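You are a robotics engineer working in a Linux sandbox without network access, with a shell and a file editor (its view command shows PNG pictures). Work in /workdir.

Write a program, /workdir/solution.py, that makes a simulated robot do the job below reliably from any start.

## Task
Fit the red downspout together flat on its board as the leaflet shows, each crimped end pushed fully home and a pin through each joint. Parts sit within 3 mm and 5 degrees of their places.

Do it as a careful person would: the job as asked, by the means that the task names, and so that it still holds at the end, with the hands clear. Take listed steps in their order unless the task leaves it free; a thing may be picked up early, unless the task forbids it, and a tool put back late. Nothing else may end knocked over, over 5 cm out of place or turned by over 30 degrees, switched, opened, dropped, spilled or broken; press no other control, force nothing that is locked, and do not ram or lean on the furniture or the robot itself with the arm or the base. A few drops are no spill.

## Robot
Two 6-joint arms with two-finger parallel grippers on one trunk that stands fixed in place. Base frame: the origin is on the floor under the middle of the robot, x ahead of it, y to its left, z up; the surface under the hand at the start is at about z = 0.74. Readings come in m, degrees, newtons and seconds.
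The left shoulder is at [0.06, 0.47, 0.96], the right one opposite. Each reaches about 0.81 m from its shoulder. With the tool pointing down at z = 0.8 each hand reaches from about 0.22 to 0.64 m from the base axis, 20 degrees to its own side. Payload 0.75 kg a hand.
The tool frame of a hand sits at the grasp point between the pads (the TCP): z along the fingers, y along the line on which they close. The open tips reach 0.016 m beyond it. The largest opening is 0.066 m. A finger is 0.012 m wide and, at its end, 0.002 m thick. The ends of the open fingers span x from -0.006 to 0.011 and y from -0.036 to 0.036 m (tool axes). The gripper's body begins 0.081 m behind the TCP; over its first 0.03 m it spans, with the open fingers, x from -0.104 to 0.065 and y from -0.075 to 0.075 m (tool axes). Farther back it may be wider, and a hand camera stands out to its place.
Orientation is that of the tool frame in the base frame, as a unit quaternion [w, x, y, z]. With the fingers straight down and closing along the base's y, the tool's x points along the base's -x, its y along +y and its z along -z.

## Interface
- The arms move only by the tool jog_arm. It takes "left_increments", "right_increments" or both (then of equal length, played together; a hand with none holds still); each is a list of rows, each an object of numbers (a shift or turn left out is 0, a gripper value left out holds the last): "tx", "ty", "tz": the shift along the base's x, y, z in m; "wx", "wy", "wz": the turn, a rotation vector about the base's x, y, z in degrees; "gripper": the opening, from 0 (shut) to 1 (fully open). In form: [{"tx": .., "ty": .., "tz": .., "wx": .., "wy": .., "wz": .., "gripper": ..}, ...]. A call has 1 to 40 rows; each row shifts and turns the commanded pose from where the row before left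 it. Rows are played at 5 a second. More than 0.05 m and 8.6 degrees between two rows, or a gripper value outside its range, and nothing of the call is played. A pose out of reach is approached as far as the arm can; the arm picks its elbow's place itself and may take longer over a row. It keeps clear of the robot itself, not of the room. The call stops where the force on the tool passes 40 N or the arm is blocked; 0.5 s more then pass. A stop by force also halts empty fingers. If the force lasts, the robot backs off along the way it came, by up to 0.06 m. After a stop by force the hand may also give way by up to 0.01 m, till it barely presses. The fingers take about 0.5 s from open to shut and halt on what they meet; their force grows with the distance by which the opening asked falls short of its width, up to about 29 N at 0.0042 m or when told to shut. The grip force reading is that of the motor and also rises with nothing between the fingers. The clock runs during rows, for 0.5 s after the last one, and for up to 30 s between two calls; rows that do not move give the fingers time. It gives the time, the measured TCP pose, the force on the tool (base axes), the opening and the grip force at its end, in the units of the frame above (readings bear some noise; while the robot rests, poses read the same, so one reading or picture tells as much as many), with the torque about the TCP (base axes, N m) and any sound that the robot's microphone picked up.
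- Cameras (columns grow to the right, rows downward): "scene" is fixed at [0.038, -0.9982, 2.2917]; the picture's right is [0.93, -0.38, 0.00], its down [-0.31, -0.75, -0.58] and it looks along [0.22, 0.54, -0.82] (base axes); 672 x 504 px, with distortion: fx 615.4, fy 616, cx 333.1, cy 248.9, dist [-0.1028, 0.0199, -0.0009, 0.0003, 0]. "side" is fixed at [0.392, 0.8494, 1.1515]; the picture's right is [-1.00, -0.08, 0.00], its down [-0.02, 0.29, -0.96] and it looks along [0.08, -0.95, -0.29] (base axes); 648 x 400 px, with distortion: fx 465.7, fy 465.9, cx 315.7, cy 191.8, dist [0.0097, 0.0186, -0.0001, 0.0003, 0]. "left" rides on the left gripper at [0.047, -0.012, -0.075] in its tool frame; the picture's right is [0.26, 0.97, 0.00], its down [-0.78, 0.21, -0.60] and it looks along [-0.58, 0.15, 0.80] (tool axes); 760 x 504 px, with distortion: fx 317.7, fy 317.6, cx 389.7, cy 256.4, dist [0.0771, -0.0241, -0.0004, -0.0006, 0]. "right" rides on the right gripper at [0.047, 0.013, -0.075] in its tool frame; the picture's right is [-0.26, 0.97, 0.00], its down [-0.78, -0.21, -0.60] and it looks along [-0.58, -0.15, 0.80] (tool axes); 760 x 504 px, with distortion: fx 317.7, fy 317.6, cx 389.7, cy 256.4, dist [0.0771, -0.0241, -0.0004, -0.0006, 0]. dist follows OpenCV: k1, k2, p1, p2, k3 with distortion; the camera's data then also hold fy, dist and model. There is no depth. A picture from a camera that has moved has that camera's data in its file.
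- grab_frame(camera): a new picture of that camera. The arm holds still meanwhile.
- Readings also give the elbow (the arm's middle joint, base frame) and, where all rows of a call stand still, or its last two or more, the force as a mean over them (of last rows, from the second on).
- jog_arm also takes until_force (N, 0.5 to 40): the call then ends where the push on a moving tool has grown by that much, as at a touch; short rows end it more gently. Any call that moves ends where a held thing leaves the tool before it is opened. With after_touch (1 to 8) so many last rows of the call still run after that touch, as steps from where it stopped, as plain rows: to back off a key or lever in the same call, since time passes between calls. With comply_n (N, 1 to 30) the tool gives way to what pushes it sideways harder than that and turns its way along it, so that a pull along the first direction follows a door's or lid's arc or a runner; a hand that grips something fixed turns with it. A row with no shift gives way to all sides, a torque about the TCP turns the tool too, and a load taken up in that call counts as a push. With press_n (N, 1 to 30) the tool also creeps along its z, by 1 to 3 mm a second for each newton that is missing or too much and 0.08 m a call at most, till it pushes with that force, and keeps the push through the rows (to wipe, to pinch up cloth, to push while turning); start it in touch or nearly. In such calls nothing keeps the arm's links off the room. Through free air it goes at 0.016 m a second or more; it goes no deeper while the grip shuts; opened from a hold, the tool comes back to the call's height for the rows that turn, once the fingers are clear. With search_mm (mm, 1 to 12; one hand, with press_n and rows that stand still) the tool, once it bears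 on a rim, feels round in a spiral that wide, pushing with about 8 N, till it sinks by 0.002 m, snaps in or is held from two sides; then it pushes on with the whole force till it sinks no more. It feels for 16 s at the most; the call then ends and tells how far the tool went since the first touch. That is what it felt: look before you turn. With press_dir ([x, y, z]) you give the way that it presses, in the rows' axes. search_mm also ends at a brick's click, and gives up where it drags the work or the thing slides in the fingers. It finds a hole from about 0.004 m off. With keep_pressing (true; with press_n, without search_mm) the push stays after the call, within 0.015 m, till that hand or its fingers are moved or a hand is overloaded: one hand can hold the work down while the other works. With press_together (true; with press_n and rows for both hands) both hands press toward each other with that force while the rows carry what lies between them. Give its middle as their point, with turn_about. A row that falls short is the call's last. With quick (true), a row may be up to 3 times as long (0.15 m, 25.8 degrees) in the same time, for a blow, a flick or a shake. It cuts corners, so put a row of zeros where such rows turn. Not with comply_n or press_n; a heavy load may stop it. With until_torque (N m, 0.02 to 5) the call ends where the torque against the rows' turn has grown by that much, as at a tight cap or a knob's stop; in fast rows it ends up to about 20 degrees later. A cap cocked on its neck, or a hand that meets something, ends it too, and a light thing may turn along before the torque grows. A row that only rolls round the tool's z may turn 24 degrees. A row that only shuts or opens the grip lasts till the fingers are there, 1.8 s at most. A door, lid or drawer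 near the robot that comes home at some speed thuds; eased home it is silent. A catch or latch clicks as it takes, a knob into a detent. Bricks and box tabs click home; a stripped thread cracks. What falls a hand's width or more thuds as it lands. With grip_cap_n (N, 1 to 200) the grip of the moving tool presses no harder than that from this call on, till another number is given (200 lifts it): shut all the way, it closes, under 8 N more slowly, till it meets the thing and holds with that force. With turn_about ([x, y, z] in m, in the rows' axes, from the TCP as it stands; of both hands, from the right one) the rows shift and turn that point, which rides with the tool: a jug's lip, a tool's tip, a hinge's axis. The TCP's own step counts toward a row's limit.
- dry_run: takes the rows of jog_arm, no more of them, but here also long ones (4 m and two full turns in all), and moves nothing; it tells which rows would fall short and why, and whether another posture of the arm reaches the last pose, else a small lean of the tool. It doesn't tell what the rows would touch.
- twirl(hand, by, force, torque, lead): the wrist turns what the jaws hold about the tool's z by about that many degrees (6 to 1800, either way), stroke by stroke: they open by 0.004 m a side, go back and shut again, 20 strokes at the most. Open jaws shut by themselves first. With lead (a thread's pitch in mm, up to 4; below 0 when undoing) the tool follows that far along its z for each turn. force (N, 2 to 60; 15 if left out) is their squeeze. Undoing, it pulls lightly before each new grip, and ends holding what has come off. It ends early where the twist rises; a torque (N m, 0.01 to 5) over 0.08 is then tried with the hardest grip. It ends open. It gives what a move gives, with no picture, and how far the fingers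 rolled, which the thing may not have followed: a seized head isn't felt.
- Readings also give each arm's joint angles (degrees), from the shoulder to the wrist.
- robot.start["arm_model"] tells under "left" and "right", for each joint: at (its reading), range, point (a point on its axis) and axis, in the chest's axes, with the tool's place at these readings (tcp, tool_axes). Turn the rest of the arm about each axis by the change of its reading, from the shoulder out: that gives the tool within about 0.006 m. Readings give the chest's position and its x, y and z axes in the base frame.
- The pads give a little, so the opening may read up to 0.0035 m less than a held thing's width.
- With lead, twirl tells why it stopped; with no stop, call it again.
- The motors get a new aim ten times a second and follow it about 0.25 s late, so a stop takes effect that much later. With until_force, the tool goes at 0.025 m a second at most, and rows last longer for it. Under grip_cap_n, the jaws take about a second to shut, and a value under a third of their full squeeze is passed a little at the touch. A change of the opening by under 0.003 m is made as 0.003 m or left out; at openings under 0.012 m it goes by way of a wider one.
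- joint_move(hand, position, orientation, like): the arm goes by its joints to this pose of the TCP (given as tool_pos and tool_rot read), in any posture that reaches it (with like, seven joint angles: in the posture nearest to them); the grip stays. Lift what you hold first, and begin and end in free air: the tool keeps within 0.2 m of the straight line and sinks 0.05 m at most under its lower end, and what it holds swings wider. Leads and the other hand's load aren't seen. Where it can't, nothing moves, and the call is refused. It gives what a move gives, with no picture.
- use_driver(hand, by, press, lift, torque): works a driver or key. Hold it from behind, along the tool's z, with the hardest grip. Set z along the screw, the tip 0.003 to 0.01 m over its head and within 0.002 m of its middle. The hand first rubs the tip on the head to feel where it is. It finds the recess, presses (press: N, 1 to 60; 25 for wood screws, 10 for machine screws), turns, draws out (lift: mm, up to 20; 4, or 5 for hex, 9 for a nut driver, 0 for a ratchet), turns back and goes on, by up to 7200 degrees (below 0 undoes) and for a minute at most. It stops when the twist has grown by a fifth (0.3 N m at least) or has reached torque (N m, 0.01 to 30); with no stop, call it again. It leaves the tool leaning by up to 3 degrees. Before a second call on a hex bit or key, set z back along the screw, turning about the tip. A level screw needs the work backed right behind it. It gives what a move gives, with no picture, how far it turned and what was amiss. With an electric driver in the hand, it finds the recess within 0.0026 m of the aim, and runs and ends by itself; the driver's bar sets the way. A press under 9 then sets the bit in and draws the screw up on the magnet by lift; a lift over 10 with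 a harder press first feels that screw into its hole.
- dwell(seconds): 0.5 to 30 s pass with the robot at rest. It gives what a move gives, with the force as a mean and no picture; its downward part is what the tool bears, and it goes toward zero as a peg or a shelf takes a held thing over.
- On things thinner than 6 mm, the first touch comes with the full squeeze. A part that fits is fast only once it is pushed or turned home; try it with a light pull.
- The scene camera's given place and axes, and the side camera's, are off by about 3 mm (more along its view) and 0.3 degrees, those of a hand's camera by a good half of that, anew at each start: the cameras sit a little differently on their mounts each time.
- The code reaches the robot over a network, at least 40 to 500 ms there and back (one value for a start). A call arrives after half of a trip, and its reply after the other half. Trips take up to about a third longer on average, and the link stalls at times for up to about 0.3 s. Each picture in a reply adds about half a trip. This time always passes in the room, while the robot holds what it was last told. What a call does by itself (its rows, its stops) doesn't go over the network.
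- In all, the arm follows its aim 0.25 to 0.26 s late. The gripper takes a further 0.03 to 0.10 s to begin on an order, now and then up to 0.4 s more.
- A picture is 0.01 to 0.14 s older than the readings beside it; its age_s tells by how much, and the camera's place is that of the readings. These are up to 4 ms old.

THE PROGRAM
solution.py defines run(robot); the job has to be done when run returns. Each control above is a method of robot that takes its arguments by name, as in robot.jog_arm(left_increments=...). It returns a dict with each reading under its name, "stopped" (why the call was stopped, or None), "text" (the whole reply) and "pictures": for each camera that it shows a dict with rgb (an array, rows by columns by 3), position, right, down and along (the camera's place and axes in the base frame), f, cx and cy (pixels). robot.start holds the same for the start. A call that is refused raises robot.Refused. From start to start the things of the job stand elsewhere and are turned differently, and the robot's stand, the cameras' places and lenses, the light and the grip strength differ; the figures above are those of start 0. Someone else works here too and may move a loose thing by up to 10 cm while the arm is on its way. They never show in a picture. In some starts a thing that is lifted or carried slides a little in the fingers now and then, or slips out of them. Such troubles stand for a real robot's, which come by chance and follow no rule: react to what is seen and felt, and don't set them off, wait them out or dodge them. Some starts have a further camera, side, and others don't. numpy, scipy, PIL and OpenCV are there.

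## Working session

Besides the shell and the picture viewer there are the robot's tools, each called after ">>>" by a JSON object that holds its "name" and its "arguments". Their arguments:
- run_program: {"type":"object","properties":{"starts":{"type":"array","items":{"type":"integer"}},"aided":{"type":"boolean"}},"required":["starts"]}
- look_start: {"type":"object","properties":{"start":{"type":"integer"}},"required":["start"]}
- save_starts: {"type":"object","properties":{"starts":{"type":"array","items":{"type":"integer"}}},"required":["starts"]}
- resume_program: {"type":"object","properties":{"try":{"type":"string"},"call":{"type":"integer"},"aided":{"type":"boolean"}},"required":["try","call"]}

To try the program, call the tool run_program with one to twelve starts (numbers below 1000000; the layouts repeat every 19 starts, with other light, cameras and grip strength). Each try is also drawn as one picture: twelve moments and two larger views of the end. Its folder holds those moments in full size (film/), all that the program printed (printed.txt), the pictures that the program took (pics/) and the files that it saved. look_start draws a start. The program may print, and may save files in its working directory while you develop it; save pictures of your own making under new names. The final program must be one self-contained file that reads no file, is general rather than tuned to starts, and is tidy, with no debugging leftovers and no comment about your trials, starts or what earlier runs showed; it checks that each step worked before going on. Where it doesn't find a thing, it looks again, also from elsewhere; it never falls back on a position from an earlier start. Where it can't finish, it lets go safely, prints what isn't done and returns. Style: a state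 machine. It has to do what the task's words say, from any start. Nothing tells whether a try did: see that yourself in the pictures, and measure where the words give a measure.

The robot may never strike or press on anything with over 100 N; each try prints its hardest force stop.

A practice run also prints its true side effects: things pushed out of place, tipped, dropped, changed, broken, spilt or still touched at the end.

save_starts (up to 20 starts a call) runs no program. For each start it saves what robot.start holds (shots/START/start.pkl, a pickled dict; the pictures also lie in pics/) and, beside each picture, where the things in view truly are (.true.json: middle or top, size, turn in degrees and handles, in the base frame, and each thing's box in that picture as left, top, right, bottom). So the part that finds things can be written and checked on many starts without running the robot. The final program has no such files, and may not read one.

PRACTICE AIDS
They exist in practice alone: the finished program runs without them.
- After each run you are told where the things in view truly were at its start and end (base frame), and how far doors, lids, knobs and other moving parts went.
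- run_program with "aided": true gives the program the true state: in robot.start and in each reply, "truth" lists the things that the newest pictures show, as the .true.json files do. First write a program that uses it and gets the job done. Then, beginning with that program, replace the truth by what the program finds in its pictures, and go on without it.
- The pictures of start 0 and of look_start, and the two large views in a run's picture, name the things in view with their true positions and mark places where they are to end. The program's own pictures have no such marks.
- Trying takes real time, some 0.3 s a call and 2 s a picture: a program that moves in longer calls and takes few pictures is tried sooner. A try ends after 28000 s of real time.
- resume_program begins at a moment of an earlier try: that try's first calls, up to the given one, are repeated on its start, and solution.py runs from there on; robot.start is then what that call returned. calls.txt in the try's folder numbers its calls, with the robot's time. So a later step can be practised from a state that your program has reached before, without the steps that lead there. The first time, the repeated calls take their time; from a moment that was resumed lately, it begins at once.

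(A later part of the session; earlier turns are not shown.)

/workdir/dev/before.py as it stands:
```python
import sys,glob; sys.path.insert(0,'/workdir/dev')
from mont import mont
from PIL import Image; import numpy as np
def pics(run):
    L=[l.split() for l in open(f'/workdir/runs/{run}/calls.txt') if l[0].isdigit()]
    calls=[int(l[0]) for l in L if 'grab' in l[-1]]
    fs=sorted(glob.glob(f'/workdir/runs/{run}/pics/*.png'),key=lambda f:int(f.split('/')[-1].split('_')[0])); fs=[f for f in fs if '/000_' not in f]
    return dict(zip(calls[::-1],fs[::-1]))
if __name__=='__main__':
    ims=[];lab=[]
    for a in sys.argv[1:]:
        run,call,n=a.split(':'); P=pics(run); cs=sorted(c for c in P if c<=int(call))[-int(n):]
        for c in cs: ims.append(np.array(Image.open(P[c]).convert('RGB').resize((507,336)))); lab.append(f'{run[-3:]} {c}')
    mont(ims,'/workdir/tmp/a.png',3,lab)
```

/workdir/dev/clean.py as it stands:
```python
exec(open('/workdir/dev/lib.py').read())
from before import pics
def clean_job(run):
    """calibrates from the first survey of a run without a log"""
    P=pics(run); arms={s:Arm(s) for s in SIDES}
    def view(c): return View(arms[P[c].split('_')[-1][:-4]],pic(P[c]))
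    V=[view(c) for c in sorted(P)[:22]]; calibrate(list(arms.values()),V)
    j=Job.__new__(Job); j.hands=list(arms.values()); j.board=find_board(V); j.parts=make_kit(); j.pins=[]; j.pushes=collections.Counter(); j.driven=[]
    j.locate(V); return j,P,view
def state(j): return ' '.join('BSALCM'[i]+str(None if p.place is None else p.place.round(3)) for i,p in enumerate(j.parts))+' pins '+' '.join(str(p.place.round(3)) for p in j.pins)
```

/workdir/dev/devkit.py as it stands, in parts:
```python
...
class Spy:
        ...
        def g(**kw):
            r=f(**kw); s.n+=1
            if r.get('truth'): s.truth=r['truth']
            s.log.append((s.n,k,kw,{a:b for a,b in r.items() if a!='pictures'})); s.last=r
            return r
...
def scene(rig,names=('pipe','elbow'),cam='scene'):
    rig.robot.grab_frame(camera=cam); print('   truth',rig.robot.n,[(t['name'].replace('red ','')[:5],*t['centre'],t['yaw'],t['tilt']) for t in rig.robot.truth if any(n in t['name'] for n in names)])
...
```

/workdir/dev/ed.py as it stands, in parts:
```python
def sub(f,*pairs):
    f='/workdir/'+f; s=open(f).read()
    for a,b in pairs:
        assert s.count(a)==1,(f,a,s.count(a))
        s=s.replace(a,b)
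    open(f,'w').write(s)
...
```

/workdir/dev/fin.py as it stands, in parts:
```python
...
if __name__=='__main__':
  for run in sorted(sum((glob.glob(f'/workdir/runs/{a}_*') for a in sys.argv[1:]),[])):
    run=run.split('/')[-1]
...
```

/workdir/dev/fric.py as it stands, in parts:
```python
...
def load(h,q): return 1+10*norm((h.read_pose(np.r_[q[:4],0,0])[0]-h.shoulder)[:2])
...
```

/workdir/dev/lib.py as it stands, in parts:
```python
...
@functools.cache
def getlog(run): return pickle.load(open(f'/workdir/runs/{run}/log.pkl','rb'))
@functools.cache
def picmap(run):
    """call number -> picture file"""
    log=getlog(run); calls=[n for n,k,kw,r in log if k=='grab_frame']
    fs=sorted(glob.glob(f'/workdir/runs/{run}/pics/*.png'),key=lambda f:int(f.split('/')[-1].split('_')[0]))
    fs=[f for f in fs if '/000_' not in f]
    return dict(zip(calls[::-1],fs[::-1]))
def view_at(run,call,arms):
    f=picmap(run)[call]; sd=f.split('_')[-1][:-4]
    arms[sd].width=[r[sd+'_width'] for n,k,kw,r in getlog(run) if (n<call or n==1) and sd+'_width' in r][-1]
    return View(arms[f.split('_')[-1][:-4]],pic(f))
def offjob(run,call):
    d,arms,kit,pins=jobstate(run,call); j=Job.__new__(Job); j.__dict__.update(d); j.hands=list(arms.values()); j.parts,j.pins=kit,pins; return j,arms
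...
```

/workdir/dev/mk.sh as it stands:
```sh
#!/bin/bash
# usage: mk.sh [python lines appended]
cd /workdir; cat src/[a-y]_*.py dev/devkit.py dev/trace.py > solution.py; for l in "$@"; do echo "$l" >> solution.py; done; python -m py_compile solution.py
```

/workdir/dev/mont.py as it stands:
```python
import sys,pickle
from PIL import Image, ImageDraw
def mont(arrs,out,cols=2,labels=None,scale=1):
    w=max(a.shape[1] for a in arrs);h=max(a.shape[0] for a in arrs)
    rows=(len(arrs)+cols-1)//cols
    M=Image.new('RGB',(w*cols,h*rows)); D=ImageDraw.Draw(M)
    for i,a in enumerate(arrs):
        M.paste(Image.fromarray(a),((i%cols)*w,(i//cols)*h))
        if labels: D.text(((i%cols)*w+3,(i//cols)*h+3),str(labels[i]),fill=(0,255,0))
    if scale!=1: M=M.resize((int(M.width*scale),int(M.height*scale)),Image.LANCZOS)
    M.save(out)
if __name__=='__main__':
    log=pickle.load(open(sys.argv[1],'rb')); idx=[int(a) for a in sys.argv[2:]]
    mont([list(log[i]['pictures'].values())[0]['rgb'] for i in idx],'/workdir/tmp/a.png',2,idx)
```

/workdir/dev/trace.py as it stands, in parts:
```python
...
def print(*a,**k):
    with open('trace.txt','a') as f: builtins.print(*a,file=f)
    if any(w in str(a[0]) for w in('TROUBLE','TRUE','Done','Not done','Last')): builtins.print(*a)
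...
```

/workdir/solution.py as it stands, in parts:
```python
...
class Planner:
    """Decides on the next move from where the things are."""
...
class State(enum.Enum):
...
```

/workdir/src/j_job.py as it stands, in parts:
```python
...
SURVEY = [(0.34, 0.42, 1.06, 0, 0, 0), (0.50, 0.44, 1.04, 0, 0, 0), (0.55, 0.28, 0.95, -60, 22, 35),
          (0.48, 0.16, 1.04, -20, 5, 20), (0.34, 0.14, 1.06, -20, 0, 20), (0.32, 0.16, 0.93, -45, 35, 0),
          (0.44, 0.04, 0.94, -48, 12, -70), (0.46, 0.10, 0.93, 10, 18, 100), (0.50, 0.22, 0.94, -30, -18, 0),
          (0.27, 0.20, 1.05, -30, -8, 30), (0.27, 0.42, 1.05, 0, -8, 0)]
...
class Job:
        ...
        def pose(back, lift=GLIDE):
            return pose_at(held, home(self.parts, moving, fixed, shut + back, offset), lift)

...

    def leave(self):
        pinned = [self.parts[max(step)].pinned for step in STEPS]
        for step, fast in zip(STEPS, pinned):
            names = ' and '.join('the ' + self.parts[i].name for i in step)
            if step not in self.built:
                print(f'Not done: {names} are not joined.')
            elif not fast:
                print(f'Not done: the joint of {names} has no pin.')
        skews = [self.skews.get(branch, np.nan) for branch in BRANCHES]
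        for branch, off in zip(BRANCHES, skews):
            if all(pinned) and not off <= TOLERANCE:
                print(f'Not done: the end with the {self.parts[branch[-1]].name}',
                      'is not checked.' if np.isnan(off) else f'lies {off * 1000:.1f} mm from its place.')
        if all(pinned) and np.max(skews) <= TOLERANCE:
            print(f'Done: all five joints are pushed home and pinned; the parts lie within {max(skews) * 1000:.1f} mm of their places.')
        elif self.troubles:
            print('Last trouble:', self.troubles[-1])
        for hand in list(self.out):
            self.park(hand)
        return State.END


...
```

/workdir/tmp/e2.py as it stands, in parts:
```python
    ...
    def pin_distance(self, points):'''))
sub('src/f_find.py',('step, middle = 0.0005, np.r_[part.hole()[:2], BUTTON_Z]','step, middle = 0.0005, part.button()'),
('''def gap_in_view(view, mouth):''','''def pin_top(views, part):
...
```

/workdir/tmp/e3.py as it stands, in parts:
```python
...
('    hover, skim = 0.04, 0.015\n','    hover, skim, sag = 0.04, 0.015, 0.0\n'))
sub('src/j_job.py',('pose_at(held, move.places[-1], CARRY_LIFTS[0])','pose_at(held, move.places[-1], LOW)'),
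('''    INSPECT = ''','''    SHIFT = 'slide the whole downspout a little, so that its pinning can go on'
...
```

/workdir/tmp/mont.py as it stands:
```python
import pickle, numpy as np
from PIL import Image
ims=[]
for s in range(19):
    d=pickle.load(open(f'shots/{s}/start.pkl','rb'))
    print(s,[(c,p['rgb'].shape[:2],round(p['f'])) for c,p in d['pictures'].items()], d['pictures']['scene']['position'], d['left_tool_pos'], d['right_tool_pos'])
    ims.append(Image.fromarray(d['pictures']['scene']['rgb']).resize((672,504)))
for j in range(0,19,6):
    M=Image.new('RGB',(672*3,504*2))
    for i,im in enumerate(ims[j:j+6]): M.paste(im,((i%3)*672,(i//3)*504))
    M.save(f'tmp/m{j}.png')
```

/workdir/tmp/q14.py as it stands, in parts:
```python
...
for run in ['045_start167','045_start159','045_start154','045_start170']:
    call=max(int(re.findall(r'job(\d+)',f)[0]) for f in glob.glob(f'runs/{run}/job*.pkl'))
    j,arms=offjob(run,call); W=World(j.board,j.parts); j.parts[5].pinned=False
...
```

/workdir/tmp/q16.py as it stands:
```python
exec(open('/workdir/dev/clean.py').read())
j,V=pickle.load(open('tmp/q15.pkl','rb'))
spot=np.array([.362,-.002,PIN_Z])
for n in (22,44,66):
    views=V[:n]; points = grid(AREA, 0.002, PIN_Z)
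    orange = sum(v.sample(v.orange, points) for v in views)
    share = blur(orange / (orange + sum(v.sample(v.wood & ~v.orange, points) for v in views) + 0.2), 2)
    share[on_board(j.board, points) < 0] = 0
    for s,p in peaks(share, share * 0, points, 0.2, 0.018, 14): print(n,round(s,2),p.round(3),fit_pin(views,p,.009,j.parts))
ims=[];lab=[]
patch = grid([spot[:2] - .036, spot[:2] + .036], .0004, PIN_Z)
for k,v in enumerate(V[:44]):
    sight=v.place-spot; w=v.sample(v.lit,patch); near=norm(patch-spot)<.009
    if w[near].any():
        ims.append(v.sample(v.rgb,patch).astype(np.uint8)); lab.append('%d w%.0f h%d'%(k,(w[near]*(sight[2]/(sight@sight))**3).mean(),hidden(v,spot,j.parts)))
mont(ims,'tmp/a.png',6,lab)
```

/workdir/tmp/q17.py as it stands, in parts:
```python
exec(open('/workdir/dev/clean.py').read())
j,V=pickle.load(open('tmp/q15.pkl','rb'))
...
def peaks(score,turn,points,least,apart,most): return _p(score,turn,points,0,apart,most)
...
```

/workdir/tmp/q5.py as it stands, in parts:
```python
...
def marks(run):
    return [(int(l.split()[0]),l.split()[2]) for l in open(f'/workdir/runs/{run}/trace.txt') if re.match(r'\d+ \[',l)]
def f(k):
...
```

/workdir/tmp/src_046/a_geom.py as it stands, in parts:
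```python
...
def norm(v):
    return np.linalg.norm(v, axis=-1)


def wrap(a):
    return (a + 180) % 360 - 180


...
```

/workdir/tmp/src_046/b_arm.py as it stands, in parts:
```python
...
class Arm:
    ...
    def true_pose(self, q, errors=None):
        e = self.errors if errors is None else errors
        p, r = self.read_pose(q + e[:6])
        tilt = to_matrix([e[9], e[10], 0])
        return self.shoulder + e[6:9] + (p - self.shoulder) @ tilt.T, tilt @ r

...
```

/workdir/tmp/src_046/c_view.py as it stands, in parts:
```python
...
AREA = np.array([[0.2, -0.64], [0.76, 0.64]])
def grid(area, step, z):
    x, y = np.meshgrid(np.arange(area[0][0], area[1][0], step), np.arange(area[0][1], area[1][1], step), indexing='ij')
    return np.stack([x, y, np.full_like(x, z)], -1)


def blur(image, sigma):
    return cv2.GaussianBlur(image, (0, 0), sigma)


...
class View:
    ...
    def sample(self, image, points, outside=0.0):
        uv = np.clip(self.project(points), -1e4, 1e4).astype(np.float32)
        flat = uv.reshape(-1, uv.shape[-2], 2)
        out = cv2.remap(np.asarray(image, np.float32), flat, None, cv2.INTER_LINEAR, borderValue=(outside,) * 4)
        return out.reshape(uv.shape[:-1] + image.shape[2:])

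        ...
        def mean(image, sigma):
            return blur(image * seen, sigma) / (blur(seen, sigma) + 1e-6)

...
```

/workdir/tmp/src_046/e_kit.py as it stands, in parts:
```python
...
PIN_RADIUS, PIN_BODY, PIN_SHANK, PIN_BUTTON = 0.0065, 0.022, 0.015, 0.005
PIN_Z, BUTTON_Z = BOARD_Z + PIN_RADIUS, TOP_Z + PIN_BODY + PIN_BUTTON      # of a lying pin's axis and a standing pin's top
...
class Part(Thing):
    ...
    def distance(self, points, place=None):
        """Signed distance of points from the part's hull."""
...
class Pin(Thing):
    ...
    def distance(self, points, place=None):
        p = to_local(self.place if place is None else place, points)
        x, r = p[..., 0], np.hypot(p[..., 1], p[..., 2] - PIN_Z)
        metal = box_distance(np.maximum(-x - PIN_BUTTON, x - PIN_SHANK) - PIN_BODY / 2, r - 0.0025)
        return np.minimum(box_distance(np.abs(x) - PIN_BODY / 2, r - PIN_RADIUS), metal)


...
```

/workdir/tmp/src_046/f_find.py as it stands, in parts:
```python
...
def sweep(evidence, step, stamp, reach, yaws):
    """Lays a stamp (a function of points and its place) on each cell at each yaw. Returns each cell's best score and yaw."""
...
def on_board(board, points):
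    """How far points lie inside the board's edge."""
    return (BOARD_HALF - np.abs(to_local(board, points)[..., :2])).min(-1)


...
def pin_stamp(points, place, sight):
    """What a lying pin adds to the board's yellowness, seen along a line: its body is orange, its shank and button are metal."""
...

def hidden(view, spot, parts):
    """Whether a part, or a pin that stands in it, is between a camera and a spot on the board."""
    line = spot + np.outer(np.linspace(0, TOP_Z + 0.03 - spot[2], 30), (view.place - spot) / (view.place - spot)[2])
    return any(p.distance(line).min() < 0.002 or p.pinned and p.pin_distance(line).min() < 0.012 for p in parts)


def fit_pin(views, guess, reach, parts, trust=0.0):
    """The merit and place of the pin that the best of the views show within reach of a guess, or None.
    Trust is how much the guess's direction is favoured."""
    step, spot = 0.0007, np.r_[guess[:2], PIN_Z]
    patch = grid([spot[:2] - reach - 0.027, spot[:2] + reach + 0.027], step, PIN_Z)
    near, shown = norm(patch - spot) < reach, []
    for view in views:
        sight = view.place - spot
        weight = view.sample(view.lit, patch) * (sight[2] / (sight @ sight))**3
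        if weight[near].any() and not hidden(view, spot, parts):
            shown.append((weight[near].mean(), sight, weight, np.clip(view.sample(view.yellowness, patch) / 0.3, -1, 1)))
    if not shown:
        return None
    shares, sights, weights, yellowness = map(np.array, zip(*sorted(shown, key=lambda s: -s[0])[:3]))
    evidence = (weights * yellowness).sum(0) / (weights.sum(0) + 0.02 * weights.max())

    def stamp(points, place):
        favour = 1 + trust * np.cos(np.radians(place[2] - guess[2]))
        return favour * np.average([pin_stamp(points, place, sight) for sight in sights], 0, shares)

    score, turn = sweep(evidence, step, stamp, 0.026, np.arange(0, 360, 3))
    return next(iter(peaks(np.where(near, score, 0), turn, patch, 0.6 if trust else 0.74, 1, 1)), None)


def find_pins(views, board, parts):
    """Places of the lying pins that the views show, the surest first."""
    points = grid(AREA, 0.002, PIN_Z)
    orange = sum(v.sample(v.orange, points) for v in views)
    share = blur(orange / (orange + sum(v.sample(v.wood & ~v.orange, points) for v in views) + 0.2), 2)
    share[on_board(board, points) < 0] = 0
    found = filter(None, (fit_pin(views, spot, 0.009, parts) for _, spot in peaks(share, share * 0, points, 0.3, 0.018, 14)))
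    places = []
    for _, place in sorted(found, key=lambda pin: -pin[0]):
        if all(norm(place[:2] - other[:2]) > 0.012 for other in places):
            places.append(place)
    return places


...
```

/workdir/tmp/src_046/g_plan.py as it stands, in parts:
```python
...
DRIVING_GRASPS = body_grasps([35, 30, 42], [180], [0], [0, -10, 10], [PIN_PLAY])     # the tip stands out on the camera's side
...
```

View /workdir/tmp/a.png

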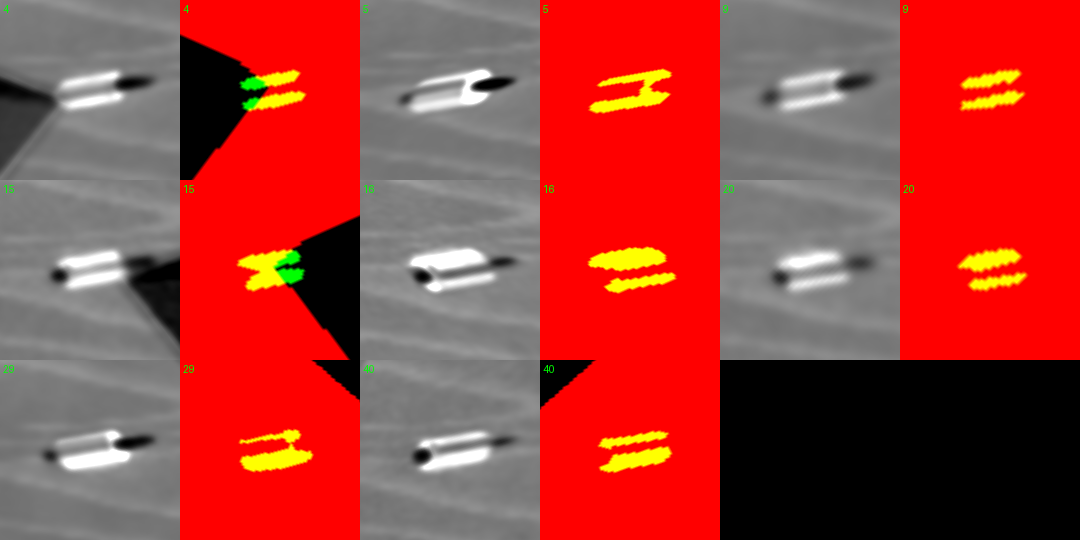

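```bash
cd /workdir; ls runs | tr '\n' ' '; cat > tmp/q18.py <<'E'
exec(open('/workdir/dev/clean.py').read())
import re,os
# collects, for every survey, the rectified patches of all candidates
def candidates(views,board,parts):
    points = grid(AREA, 0.002, PIN_Z)
    orange = sum(v.sample(v.orange, points) for v in views)
    share = blur(orange / (orange + sum(v.sample(v.wood & ~v.orange, points) for v in views) + 0.2), 2)
    share[on_board(board, points) < 0] = 0
    out=[]
    for s,guess in peaks(share, share * 0, points, 0.3, 0.018, 30):
        step, spot,reach = 0.0007, np.r_[guess[:2], PIN_Z],.009
        patch = grid([spot[:2] - reach - 0.027, spot[:2] + reach + 0.027], step, PIN_Z)
        near, shown = norm(patch - spot) < reach, []
        for view in views:
            sight = view.place - spot
            weight = view.sample(view.lit, patch) * (sight[2] / (sight @ sight))**3
            if weight[near].any() and not hidden(view, spot, parts):
                shown.append((weight[near].mean(), sight, weight.astype(np.float32), np.clip(view.sample(view.yellowness, patch) / 0.3, -1, 1).astype(np.float16),view.sample(view.rgb,patch).astype(np.uint8)))
        out.append((s,spot,sorted(shown,key=lambda s:-s[0])[:3],min(p.distance(spot) for p in parts)))
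    return out
os.makedirs('tmp/cand',exist_ok=True)
runs=sorted(sum((glob.glob(f'runs/{a}_*') for a in sys.argv[1:]),[]))
for run in runs:
    run=run.split('/')[-1]
    try:
        if not os.path.exists(f'runs/{run}/log.pkl'):
            j,P,view=clean_job(run); V=[view(c) for c in sorted(P)[:22]]
            pickle.dump((candidates(V,j.board,j.parts),[p.place for p in j.pins]),open(f'tmp/cand/{run}_1.pkl','wb')); continue
        tr=open(f'runs/{run}/trace.txt').read(); saves=sorted(int(re.findall(r'job(\d+)',f)[0]) for f in glob.glob(f'runs/{run}/job*.pkl'))
        for a in map(int,re.findall(r'^(\d+) \[\d+s\] SURVEY',tr,re.M)):
            b=[s for s in saves if s>a]
            if not b: continue
            j,arms=offjob(run,b[0]); cs=[c for c in sorted(picmap(run)) if a<c<=b[0]][:22]
            V=[view_at(run,c,arms) for c in cs]
            pickle.dump((candidates(V,j.board,j.parts),[p.place for p in j.pins]),open(f'tmp/cand/{run}_{a}.pkl','wb'))
        getlog.cache_clear()
    except Exception as e: print(run,repr(e))
E
(python tmp/q18.py 046 043 > tmp/q18a.txt 2>&1 &) ; timeout 570 python tmp/q18.py 045 044 042 041; cat tmp/q18a.txt; ls tmp/cand | wc -l
```

```text
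002_start2 003_start4 004_start14 004_start9 005_start9 006_start9 008_start0 008_start4 009_start0 010_start0 011_start0 012_start0 013_start0 014_start0 015_start0 016_start0 017_start0 018_start0 019_start0 020_start0 021_start0 022_start0 023_start19 023_start20 023_start21 023_start22 023_start23 023_start24 023_start25 023_start26 023_start27 023_start28 024_start1 024_start11 025_start1 025_start11 026_start11 027_start11 028_start100 028_start101 028_start102 028_start103 028_start104 028_start105 028_start106 028_start107 028_start108 028_start109 029_start101 030_start109 030_start110 030_start111 030_start112 030_start113 030_start114 030_start115 030_start116 030_start117 030_start118 031_start113 032_start113 033_start113 033_start117 034_start113 035_start110 035_start113 035_start116 035_start119 035_start120 035_start121 035_start122 035_start123 035_start124 035_start125 035_start126 035_start127 036_start126 037_start126 038_start146 039_start128 039_start130 039_start131 039_start133 039_start134 039_start136 039_start137 039_start139 039_start145 039_start146 040_start128 041_start130 042_start130 043_start130 044_start130 045_start154 045_start157 045_start159 045_start160 045_start161 045_start162 045_start163 045_start166 045_start167 045_start170 046_start200 046_start201 046_start202 046_start203 046_start204 046_start205 046_start206 046_start207 046_start208 046_start209 24
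```

```bash
cd /workdir; (python tmp/q18.py 039 030 > tmp/q18a.txt 2>&1 &) ; timeout 570 python tmp/q18.py 035 028; sleep 30; cat tmp/q18a.txt; ls tmp/cand | wc -l; pgrep -f q18
```

```text
028_start100 FileNotFoundError(2, 'No such file or directory')
028_start101 FileNotFoundError(2, 'No such file or directory')
028_start102 FileNotFoundError(2, 'No such file or directory')
028_start103 FileNotFoundError(2, 'No such file or directory')
028_start104 FileNotFoundError(2, 'No such file or directory')
028_start105 FileNotFoundError(2, 'No such file or directory')
028_start106 FileNotFoundError(2, 'No such file or directory')
028_start107 FileNotFoundError(2, 'No such file or directory')
028_start108 FileNotFoundError(2, 'No such file or directory')
028_start109 FileNotFoundError(2, 'No such file or directory')
035_start110 FileNotFoundError(2, 'No such file or directory')
035_start113 FileNotFoundError(2, 'No such file or directory')
035_start116 FileNotFoundError(2, 'No such file or directory')
035_start119 FileNotFoundError(2, 'No such file or directory')
035_start121 FileNotFoundError(2, 'No such file or directory')
035_start122 FileNotFoundError(2, 'No such file or directory')
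035_start123 FileNotFoundError(2, 'No such file or directory')
035_start124 FileNotFoundError(2, 'No such file or directory')
035_start125 FileNotFoundError(2, 'No such file or directory')
035_start126 FileNotFoundError(2, 'No such file or directory')
030_start109 FileNotFoundError(2, 'No such file or directory')
030_start110 FileNotFoundError(2, 'No such file or directory')
030_start111 FileNotFoundError(2, 'No such file or directory')
030_start112 FileNotFoundError(2, 'No such file or directory')
030_start113 FileNotFoundError(2, 'No such file or directory')
030_start114 FileNotFoundError(2, 'No such file or directory')
030_start115 FileNotFoundError(2, 'No such file or directory')
030_start116 FileNotFoundError(2, 'No such file or directory')
030_start117 FileNotFoundError(2, 'No such file or directory')
030_start118 FileNotFoundError(2, 'No such file or directory')
44
11747
```

```bash
cd /workdir; ls runs/028_start100 runs/035_start110 | grep -v job; python - <<'E'
s=open('/workdir/tmp/q18.py').read()
s=s.replace("if not os.path.exists(f'runs/{run}/log.pkl'):","if not os.path.exists(f'runs/{run}/trace.txt'):")
open('/workdir/tmp/q18.py','w').write(s)
E
sleep 45; pgrep -f q18; (timeout 500 python tmp/q18.py 028 > tmp/q18a.txt 2>&1 &) ; timeout 500 python tmp/q18.py 030; sleep 20; cat tmp/q18a.txt; ls tmp/cand | wc -l; pgrep -f q18
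```

```text
runs/028_start100:
calls.txt
film
film.png
log.pkl
pics
printed.txt
solution.py

runs/035_start110:
calls.txt
film
film.png
log.pkl
pics
printed.txt
solution.py
11747
66
```

```bash
cd /workdir; cat > tmp/q19.py <<'E'
exec(open('/workdir/dev/lib.py').read())
def healed(y,size):
    y=y.astype(np.float32)
    if not size: return y
    c=cv2.morphologyEx(np.maximum(y,0),cv2.MORPH_CLOSE,cv2.getStructuringElement(cv2.MORPH_ELLIPSE,(size,size)))
    return np.where((y>-.4)&(c>.3),c,y)
def fit(spot,shown,sizes):
    step,reach=.0007,.009
    patch = grid([spot[:2] - reach - 0.027, spot[:2] + reach + 0.027], step, PIN_Z); near=norm(patch - spot) < reach
    shares, sights, weights, yellowness,_ = map(np.array, zip(*shown))
    cache={}
    def stamp(points, place):
        if place[2] not in cache: cache[place[2]]=np.average([pin_stamp(points, place, sight) for sight in sights], 0, shares)
        return cache[place[2]]
    out=[]
    for size in sizes:
        y=np.array([healed(a,size) for a in yellowness])
        evidence = (weights * y).sum(0) / (weights.sum(0) + 0.02 * weights.max())
        score, turn = sweep(evidence, step, stamp, 0.026, np.arange(0, 360, 6))
        out.append(np.r_[peaks(np.where(near, score, -9), turn, patch, -8, 1, 1)[0][0],peaks(np.where(near, score, -9), turn, patch, -8, 1, 1)[0][1]])
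    return np.array(out)
R=[]
for f in sorted(glob.glob('tmp/cand/*.pkl'))[int(sys.argv[1])::2]:
    C,pins=pickle.load(open(f,'rb'))
    for k,(s,spot,shown,d) in enumerate(C):
        if shown: R.append((f,k,s,spot,d,min([norm(p[:2]-spot[:2]) for p in pins]+[1]),fit(spot,shown,(0,7,9)),shown[0][4],pins))
pickle.dump(R,open(f'tmp/q19_{sys.argv[1]}.pkl','wb'))
E
(python tmp/q19.py 0 &) ; time python tmp/q19.py 1; sleep 15; pgrep -f q19; ls -la tmp/q19*
```

```text
-rw-r--r-- 1 agent agent    1476 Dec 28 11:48 tmp/q19.py
-rw-r--r-- 1 agent agent 6854522 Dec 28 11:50 tmp/q19_0.pkl
-rw-r--r-- 1 agent agent 7079422 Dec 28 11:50 tmp/q19_1.pkl
real	2m33.522s
user	2m19.089s
sys	0m12.359s
```

```bash
cd /workdir; ps aux | grep q18 | head -3 | cut -c1-200; cat > tmp/q20.py <<'E'
exec(open('/workdir/dev/lib.py').read())
R=sum((pickle.load(open(f'tmp/q19_{k}.pkl','rb')) for k in (0,1)),[])
T=[r for r in R if r[5]<.0075]; F=[r for r in R if r[5]>.02]
print(len(T),len(F),'rank of true',np.bincount([r[1] for r in T]))
for k in range(3):
    t=np.sort([r[6][k,0] for r in T]); f=np.sort([r[6][k,0] for r in F])[::-1]
    flips=sum(abs(wrap(r[6][k,3]-min(r[8],key=lambda p:norm(p[:2]-r[3][:2]))[2]))>12 for r in T)
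    d=np.array([norm(r[6][k,1:3]-r[6][0,1:3]) for r in T])
    print(k,'true low',t[:10].round(2),'median %.2f'%np.median(t),'false high',f[:10].round(2),'flips',flips,'moved',np.percentile(d*1e3,[50,90,99]).round(1))
T.sort(key=lambda r:r[6][0,0]); F.sort(key=lambda r:-r[6][2,0])
mont([cv2.resize(r[7],None,fx=2,fy=2) for r in T[:12]+F[:12]],'tmp/a.png',6,['%s %s d%.0f'%(r[0][18:-4],r[6][:,0].round(2),r[4]*1e3) for r in T[:12]+F[:12]],1.3)
E
python tmp/q20.py
```

```text
agent    11868  0.0  0.0   4320  2664 ?        S    11:50   0:00 grep q18
309 118 rank of true [64 61 61 58 57  6  2]
0 true low [0.71 0.8  0.81 0.82 0.82 0.83 0.87 0.87 0.88 0.89] median 1.11 false high [0.63 0.55 0.54 0.54 0.54 0.54 0.53 0.53 0.53 0.52] flips 0 moved [0. 0. 0.]
1 true low [0.76 0.81 0.81 0.82 0.84 0.88 0.89 0.89 0.9  0.91] median 1.14 false high [0.63 0.55 0.54 0.54 0.54 0.54 0.53 0.53 0.53 0.52] flips 0 moved [0. 0. 0.]
2 true low [0.81 0.83 0.85 0.86 0.87 0.88 0.9  0.91 0.92 0.93] median 1.15 false high [0.63 0.55 0.54 0.54 0.54 0.54 0.53 0.53 0.53 0.52] flips 0 moved [0.  0.  0.7]
```

View /workdir/tmp/a.png

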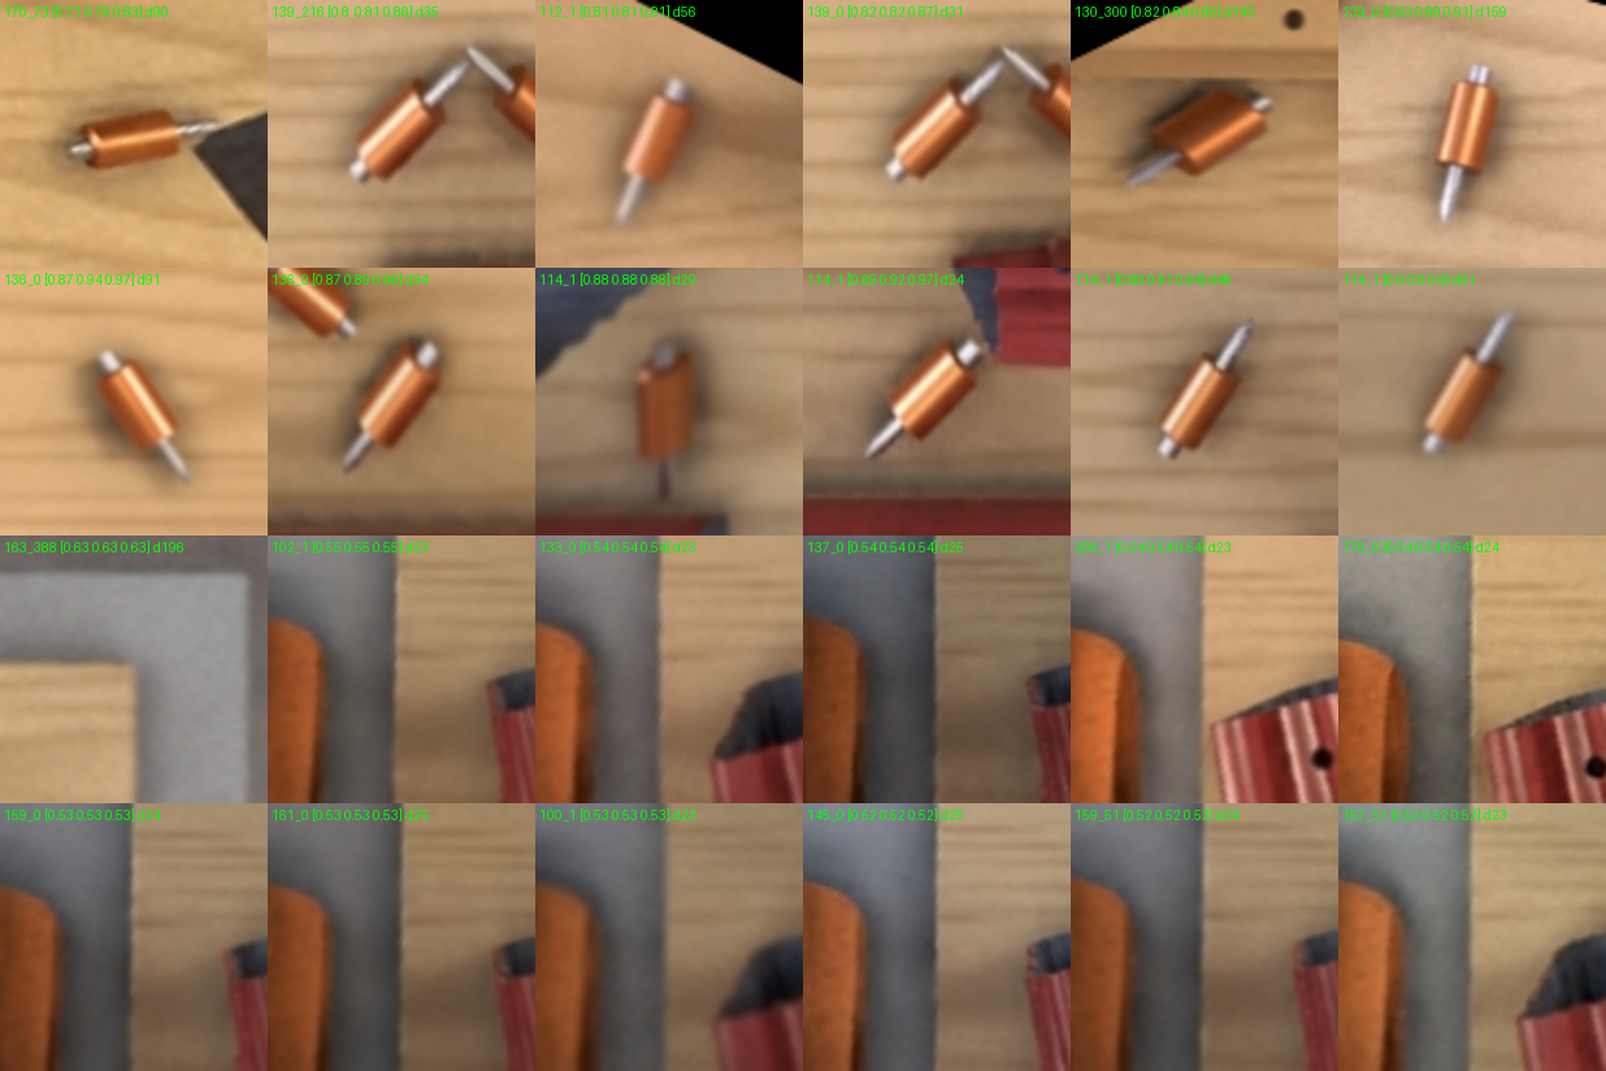

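```bash
cd /workdir; python - <<'E'
import sys; sys.path.insert(0,'dev')
from ed import sub
sub('src/f_find.py',
("""def hidden(view, spot, parts):""",'''def pin_colour(view, patch):
    """A view's yellowness on a patch, from -1 to 1, with the gleam along a pin's body filled in."""
    yellowness = np.clip(view.sample(view.yellowness, patch) / 0.3, -1, 1)
    filled = cv2.morphologyEx(np.maximum(yellowness, 0), cv2.MORPH_CLOSE, cv2.getStructuringElement(cv2.MORPH_ELLIPSE, (9, 9)))
    return np.where((yellowness > -0.4) & (filled > 0.3), filled, yellowness)


def hidden(view, spot, parts):'''),
("weight, np.clip(view.sample(view.yellowness, patch) / 0.3, -1, 1)))","weight, pin_colour(view, patch)))"),
("0.6 if trust else 0.74","0.6 if trust else 0.72"),
("points, 0.3, 0.018, 14)","points, 0.3, 0.018, 30)"))
sub('src/j_job.py',
("""        elif self.troubles:
            print('Last trouble:', self.troubles[-1])
""",""),
("""    def leave(self):
""","""    def leave(self):
        for trouble in self.troubles:
            print(f'Trouble on the way: {trouble}.')
"""))
E
python tmp/q16.py 2>&1 | grep -v None; grep -n "PIN \|held\|sink" runs/045_start154/trace.txt | tail -12 | cut -c1-200
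cat > tmp/q21.py <<'E'
exec(open('/workdir/dev/lib.py').read())
import re
R=[]
for run in sorted(glob.glob('runs/045_*')+glob.glob('runs/039_*')):
    run=run.split('/')[-1]; tr=open(f'runs/{run}/trace.txt').read()
    for m in re.finditer(r'^(\d+) \[\d+s\] PIN . (\w+) lean(\d+) tw(-?\d+).*\n(?:.*seen.*\n)+\s+held (\d+)',tr,re.M):
        a,side,lean,tw,h=m.groups(); j,arms=offjob(run,int(a)); g=DRIVING_GRASPS[(DRIVING_GRASPS.lean==int(lean))&(DRIVING_GRASPS.twist==0)]
        c=min(c for c in picmap(run) if c>int(h)); v=view_at(run,c,arms)
        if v.arm.width>.016 or v.arm.width<.008: continue
        body,tip=((np.array([x,0,PIN_Z])-g.pose[0][0])@g.pose[1][0] for x in (0,.026)); axis=(tip-body)/.026
        p,r=v.arm.true_pose(v.q); s=np.arange(-.025,.03,.0005); shifts=np.arange(-.008,.0081,.0005)
        P=p+(body+s[None,:,None]*axis+np.arange(-.012,.0121,.0005)[:,None,None]*np.array([0,1,0]))@r.T
        o=v.sample(v.orange,P); off=np.abs(s-shifts[:,None]-.0006)-PIN_BODY/2; inner,metal=(off<0)*1.,((off>0)&(off<.004))*1.
        sc=lambda o:inner@o/inner.sum(1)-metal@o/metal.sum(1)
        o3=o[[18,24,30]].max(0)
        f=lambda sc:shifts[sc>sc.max()-.02].mean()*1e3
        R.append((sc(o[24]).max(),f(sc(o[24])),sc(o3).max(),f(sc(o3)),run[-3:],c,v.sample(v.rgb,P).astype(np.uint8)))
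    getlog.cache_clear()
R.sort(key=lambda r:r[0]); print(len(R),np.percentile([r[0] for r in R],[0,5,25,50]),np.percentile([r[2] for r in R],[0,5,25,50]),np.percentile([r[3]-r[1] for r in R],[0,5,50,95,100]))
mont([cv2.resize(r[-1],None,fx=3,fy=3) for r in R[:12]],'tmp/a.png',3,['%.2f %.1f | %.2f %.1f %s %d'%r[:6] for r in R[:12]])
E
python tmp/q21.py
```

```text
22 0.88 [ 0.53  -0.194  0.   ] (np.float64(1.2842596769332886), array([  0.5304,  -0.1943, 177.    ]))
22 0.85 [ 0.42  -0.222  0.   ] (np.float64(1.1329153776168823), array([  0.4176,  -0.2216, 315.    ]))
22 0.78 [ 0.388 -0.102  0.   ] (np.float64(1.2224502563476562), array([  0.3863,  -0.1002, 300.    ]))
22 0.65 [ 0.414 -0.01   0.   ] (np.float64(1.3754814863204956), array([  0.4158,  -0.011 , 267.    ]))
22 0.59 [0.36 0.   0.  ] (np.float64(0.7798256874084473), array([ 0.3618, -0.0017, 99.    ]))
44 0.91 [ 0.53  -0.194  0.   ] (np.float64(1.274893879890442), array([  0.5304,  -0.1943, 177.    ]))
44 0.86 [ 0.418 -0.22   0.   ] (np.float64(1.197892427444458), array([  0.4177,  -0.2217, 315.    ]))
44 0.8 [ 0.388 -0.1    0.   ] (np.float64(1.2958420515060425), array([  0.3863,  -0.1003, 300.    ]))
44 0.66 [ 0.416 -0.008  0.   ] (np.float64(1.295472502708435), array([  0.4157,  -0.0111, 267.    ]))
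66 0.91 [ 0.532 -0.194  0.   ] (np.float64(1.3000980615615845), array([  0.531 ,  -0.1943, 177.    ]))
66 0.87 [ 0.418 -0.222  0.   ] (np.float64(1.3103046417236328), array([  0.4177,  -0.2216, 315.    ]))
66 0.79 [ 0.388 -0.1    0.   ] (np.float64(1.2958420515060425), array([  0.3863,  -0.1003, 300.    ]))
66 0.69 [ 0.414 -0.01   0.   ] (np.float64(1.3322765827178955), array([  0.4158,  -0.011 , 267.    ]))
66 0.66 [0.362 0.002 0.   ] (np.float64(1.3047661781311035), array([ 0.3624, -0.0018, 99.    ]))
131:     held 514 [-0.6  0.  -0. ] [ 0.1 -0.1 -0. ] 0.0117
132:       sink 533 True tip [25.8  0.  28.3] aim [-1.1 -0.1] [ 0.  -0.7  3.2] [ 0.2 -0.9  0.8] [ 1.1 -1.8  0.9] [-0.4 -0.9 -0.2] [-2.9  2.9 -4.3] [ -2.9   1.1 -10.3] [ -2.8   1.3 -14.2]
139:     held 552 [-2.3  0.   0. ] [-0.  -0.1  0. ] 0.0117
141:559 [2413s] PIN S left lean35 tw0 [  0.457   0.116 339.   ]
143:     held 566 [ 3.2  0.  -0.1] [-0.1 -0.6  0. ] 0.0117
144:       sink 579 True tip [22.9 -0.  26.5] aim [-1.1 -0.2] [ 0.4 -0.4  4.4] [1.5 0.1 1.4] [ 1.5  0.6 -0.5] [-0.1 -0.6 -3.3] [  0.2  -0.8 -12.2] [  2.4  -1.  -13.8]
151:     held 598 [-2.4  0.   0. ] [0.2 0.5 0. ] 0.012
153:606 [2580s] PIN M right lean42 tw0 [ 0.487  0.095 60.   ]
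155:     held 616 [ 3.  -0.  -0.2] [-0.2 -1.1  0. ] 0.0117
156:       sink 630 False tip [21.4 -0.  29.9] aim [0.4 0.1] [-0.1 -0.6  3. ] [-0.  -0.5  1.2] [-0.3 -0.1  0.2] [1.  0.6 0.4] [1.  0.5 0.4] [2.5 1.1 0.2] [2.9 1.3 0.2]
157:       sink 643 False tip [21.4 -0.  29.9] aim [0.4 0. ] [ 0.  -0.3  3.5] [0.8 1.4 2.5] [1.1 2.2 1.9] [1.2 2.2 0. ] [3.4 3.  0. ] [0.5 0.5 0.1] [3.2 0.1 0.7] [ 2.7 -0.6  0.3]
158:       sink 656 True tip [21.4 -0.  29.9] aim [3.8 0.4] [0.4 0.4 3.3] [-0.9 -0.2  0.3] [0.8 0.3 0.4] [-0.6  0.6 -2.7] [ 1.4  0.4 -9.4] [  1.4   0.8 -14.5] [  2.3   1.3 -14.4]
100 [0.6439 0.7863 0.8454 0.8779] [0.4839 0.4959 0.7778 0.8571] [-1.   -0.75  0.    1.5   5.  ]
```

View /workdir/tmp/a.png

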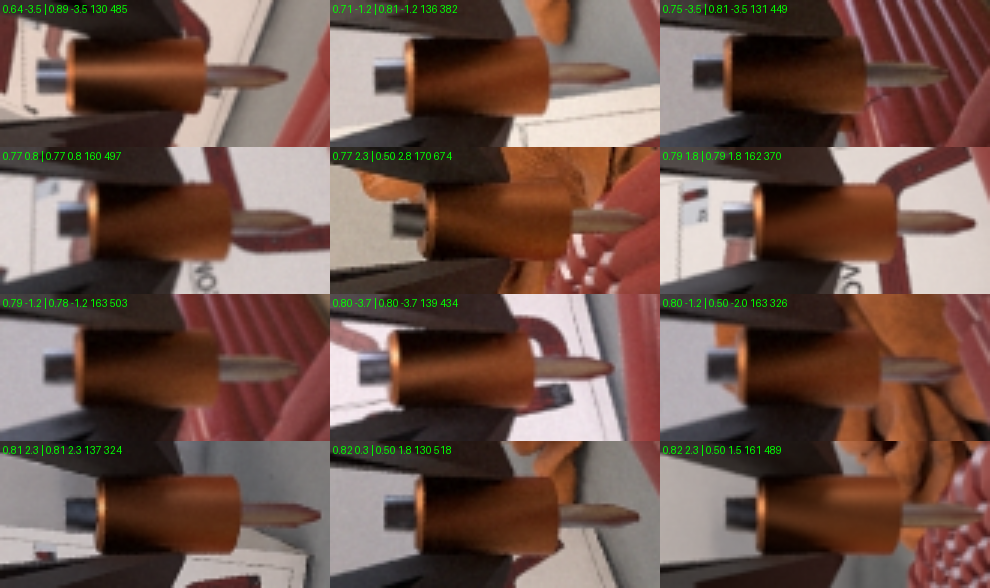

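```bash
cd /workdir; tail -30 dev/devkit.py | head -40; python - <<'E'
import json,glob
print(open(glob.glob('/workdir/shots/0/pics/*scene.true.json')[0]).read()[:600])
E
```

```text
    out=[]
    for t in T:
        if 'red' in t['name'] and ('pipe' in t['name'] or 'elbow' in t['name']):
            k,m,a=part(t); out.append((k,t['size'][0],np.r_[m[:2],a]))
    return out
def true_of(p,place,T):
    c=[q for k,l,q in true_places(T) if k==p.bend and (k or abs(l-p.length-CRIMP)<.01)]
    return min(c,key=lambda q:np.linalg.norm(q[:2]-place[:2]))
def true_pins(T): return [np.r_[(t['p']-.005*along(t['a']+90))[:2],t['a']+90] for t in T if 'pin' in t['name'] and t['tilt']>45]
def fine_truth(T):
    """the pinned chain from the rounded true places of all parts and pins"""
    class R: truth=[t for t in T if 'yaw' in t and 'centre' in t and ('red' in t['name'] or 'sheet pin' in t['name'])]
    TT=things(R,(0,np.zeros(3))); P=true_places(TT); kit=make_kit()
    for i,p in enumerate(kit):
        c=[q for k,l,q in P if k==p.bend and (k or abs(l-p.length-CRIMP)<.01)]; p.place=max(c,key=lambda q:q[1]*(1 if i==2 else -1))
    pins=np.array([t['p'][:2] for t in TT if 'sheet pin' in t['name'] and t['tilt']<3])
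    mid=lambda p:np.array([.0654,p.bend*.0358,0]) if p.bend else np.array([(p.length+CRIMP)/2,0,0])
    def chain(x):
        pl={ANCHOR:kit[3].place+x[:3]}
        for n,(m,f) in enumerate(STEPS): pl[m]=home(kit,m,f,x[8+n]*1e-3,x[13+n]*1e-3,x[3+n],pl[f])
        return [pl[i] for i in range(6)]
    def res(x):
        pl=chain(x); r=[relative(compose(p.place,mid(p)),compose(q,mid(p)))/[.0004,.0004,.3] for p,q in zip(kit,pl)]
        for i in PIN_ORDER:
            d=pins-kit[i].hole(pl[i])[:2]; d0=norm(pins-kit[i].hole()[:2])
            if d0.min()<.005: r.append(d[d0.argmin()]/.0004)
        return np.r_[np.concatenate(r),(x[8:13]-.4)/.5,x[13:]/.4]
    x=least_squares(res,np.zeros(18),x_scale='jac').x
    for p,q in zip(kit,chain(x)): p.place=q
    return kit
{"time_s": 0.0, "things": [{"name": "red elbow", "centre": [0.363, 0.259, 0.792], "size": [0.13, 0.129, 0.08], "yaw": -176.0, "tilt": 0, "foot_top_z": [0.752, 0.832], "box": [264, 167, 299, 219]}, {"name": "short red pipe", "centre": [0.508, -0.043, 0.792], "size": [0.098, 0.057, 0.08], "yaw": -88.0, "tilt": 0, "foot_top_z": [0.752, 0.832], "box": [344, 230, 375, 273]}, {"name": "red elbow", "centre": [0.584, 0.293, 0.792], "size": [0.13, 0.129, 0.08], "yaw": -15.0, "tilt": 180, "foot_top_z": [0.752, 0.832], "box": [320, 148, 363, 189]}, {"name": "long red pipe", "centre": [0.635, -0.089, 0.79
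```

```bash
cd /workdir; cat > tmp/hook_shift.py <<'E'
def EXPERIMENT(j,robot):
    marks=[(0.392,-0.312),(0.311,-0.355),(0.452,-0.383)]
    force=[any(norm(np.array(t['centre'][:2])-m)<.002 for t in (robot.truth or []) if 'medium' in t['name'] for m in marks)]
    old=Planner.pin
    def pin(s,index):
        if force[0] and index==5 and s.parts is j.parts:
            force[0]=False; print('  TRUE forcing a shift'); return None
        return old(s,index)
    Planner.pin=pin
    j.run(State.SURVEY)
    robot.grab_frame(camera='scene')
E
bash dev/mk.sh "STOP_AT=12" "$(cat tmp/hook_shift.py)"; tail -5 solution.py; rm -rf tmp/src_047; cp -r src tmp/src_047; grep -n "def run" solution.py
```

```text
            force[0]=False; print('  TRUE forcing a shift'); return None
        return old(s,index)
    Planner.pin=pin
    j.run(State.SURVEY)
    robot.grab_frame(camera='scene')
455:    def run_up(self, start, pose, onward, within, tries=3):
1642:    def run(self):
2177:def run(robot):
2230:def run(robot):
2334:        def run(s,state=State.SURVEY):
```

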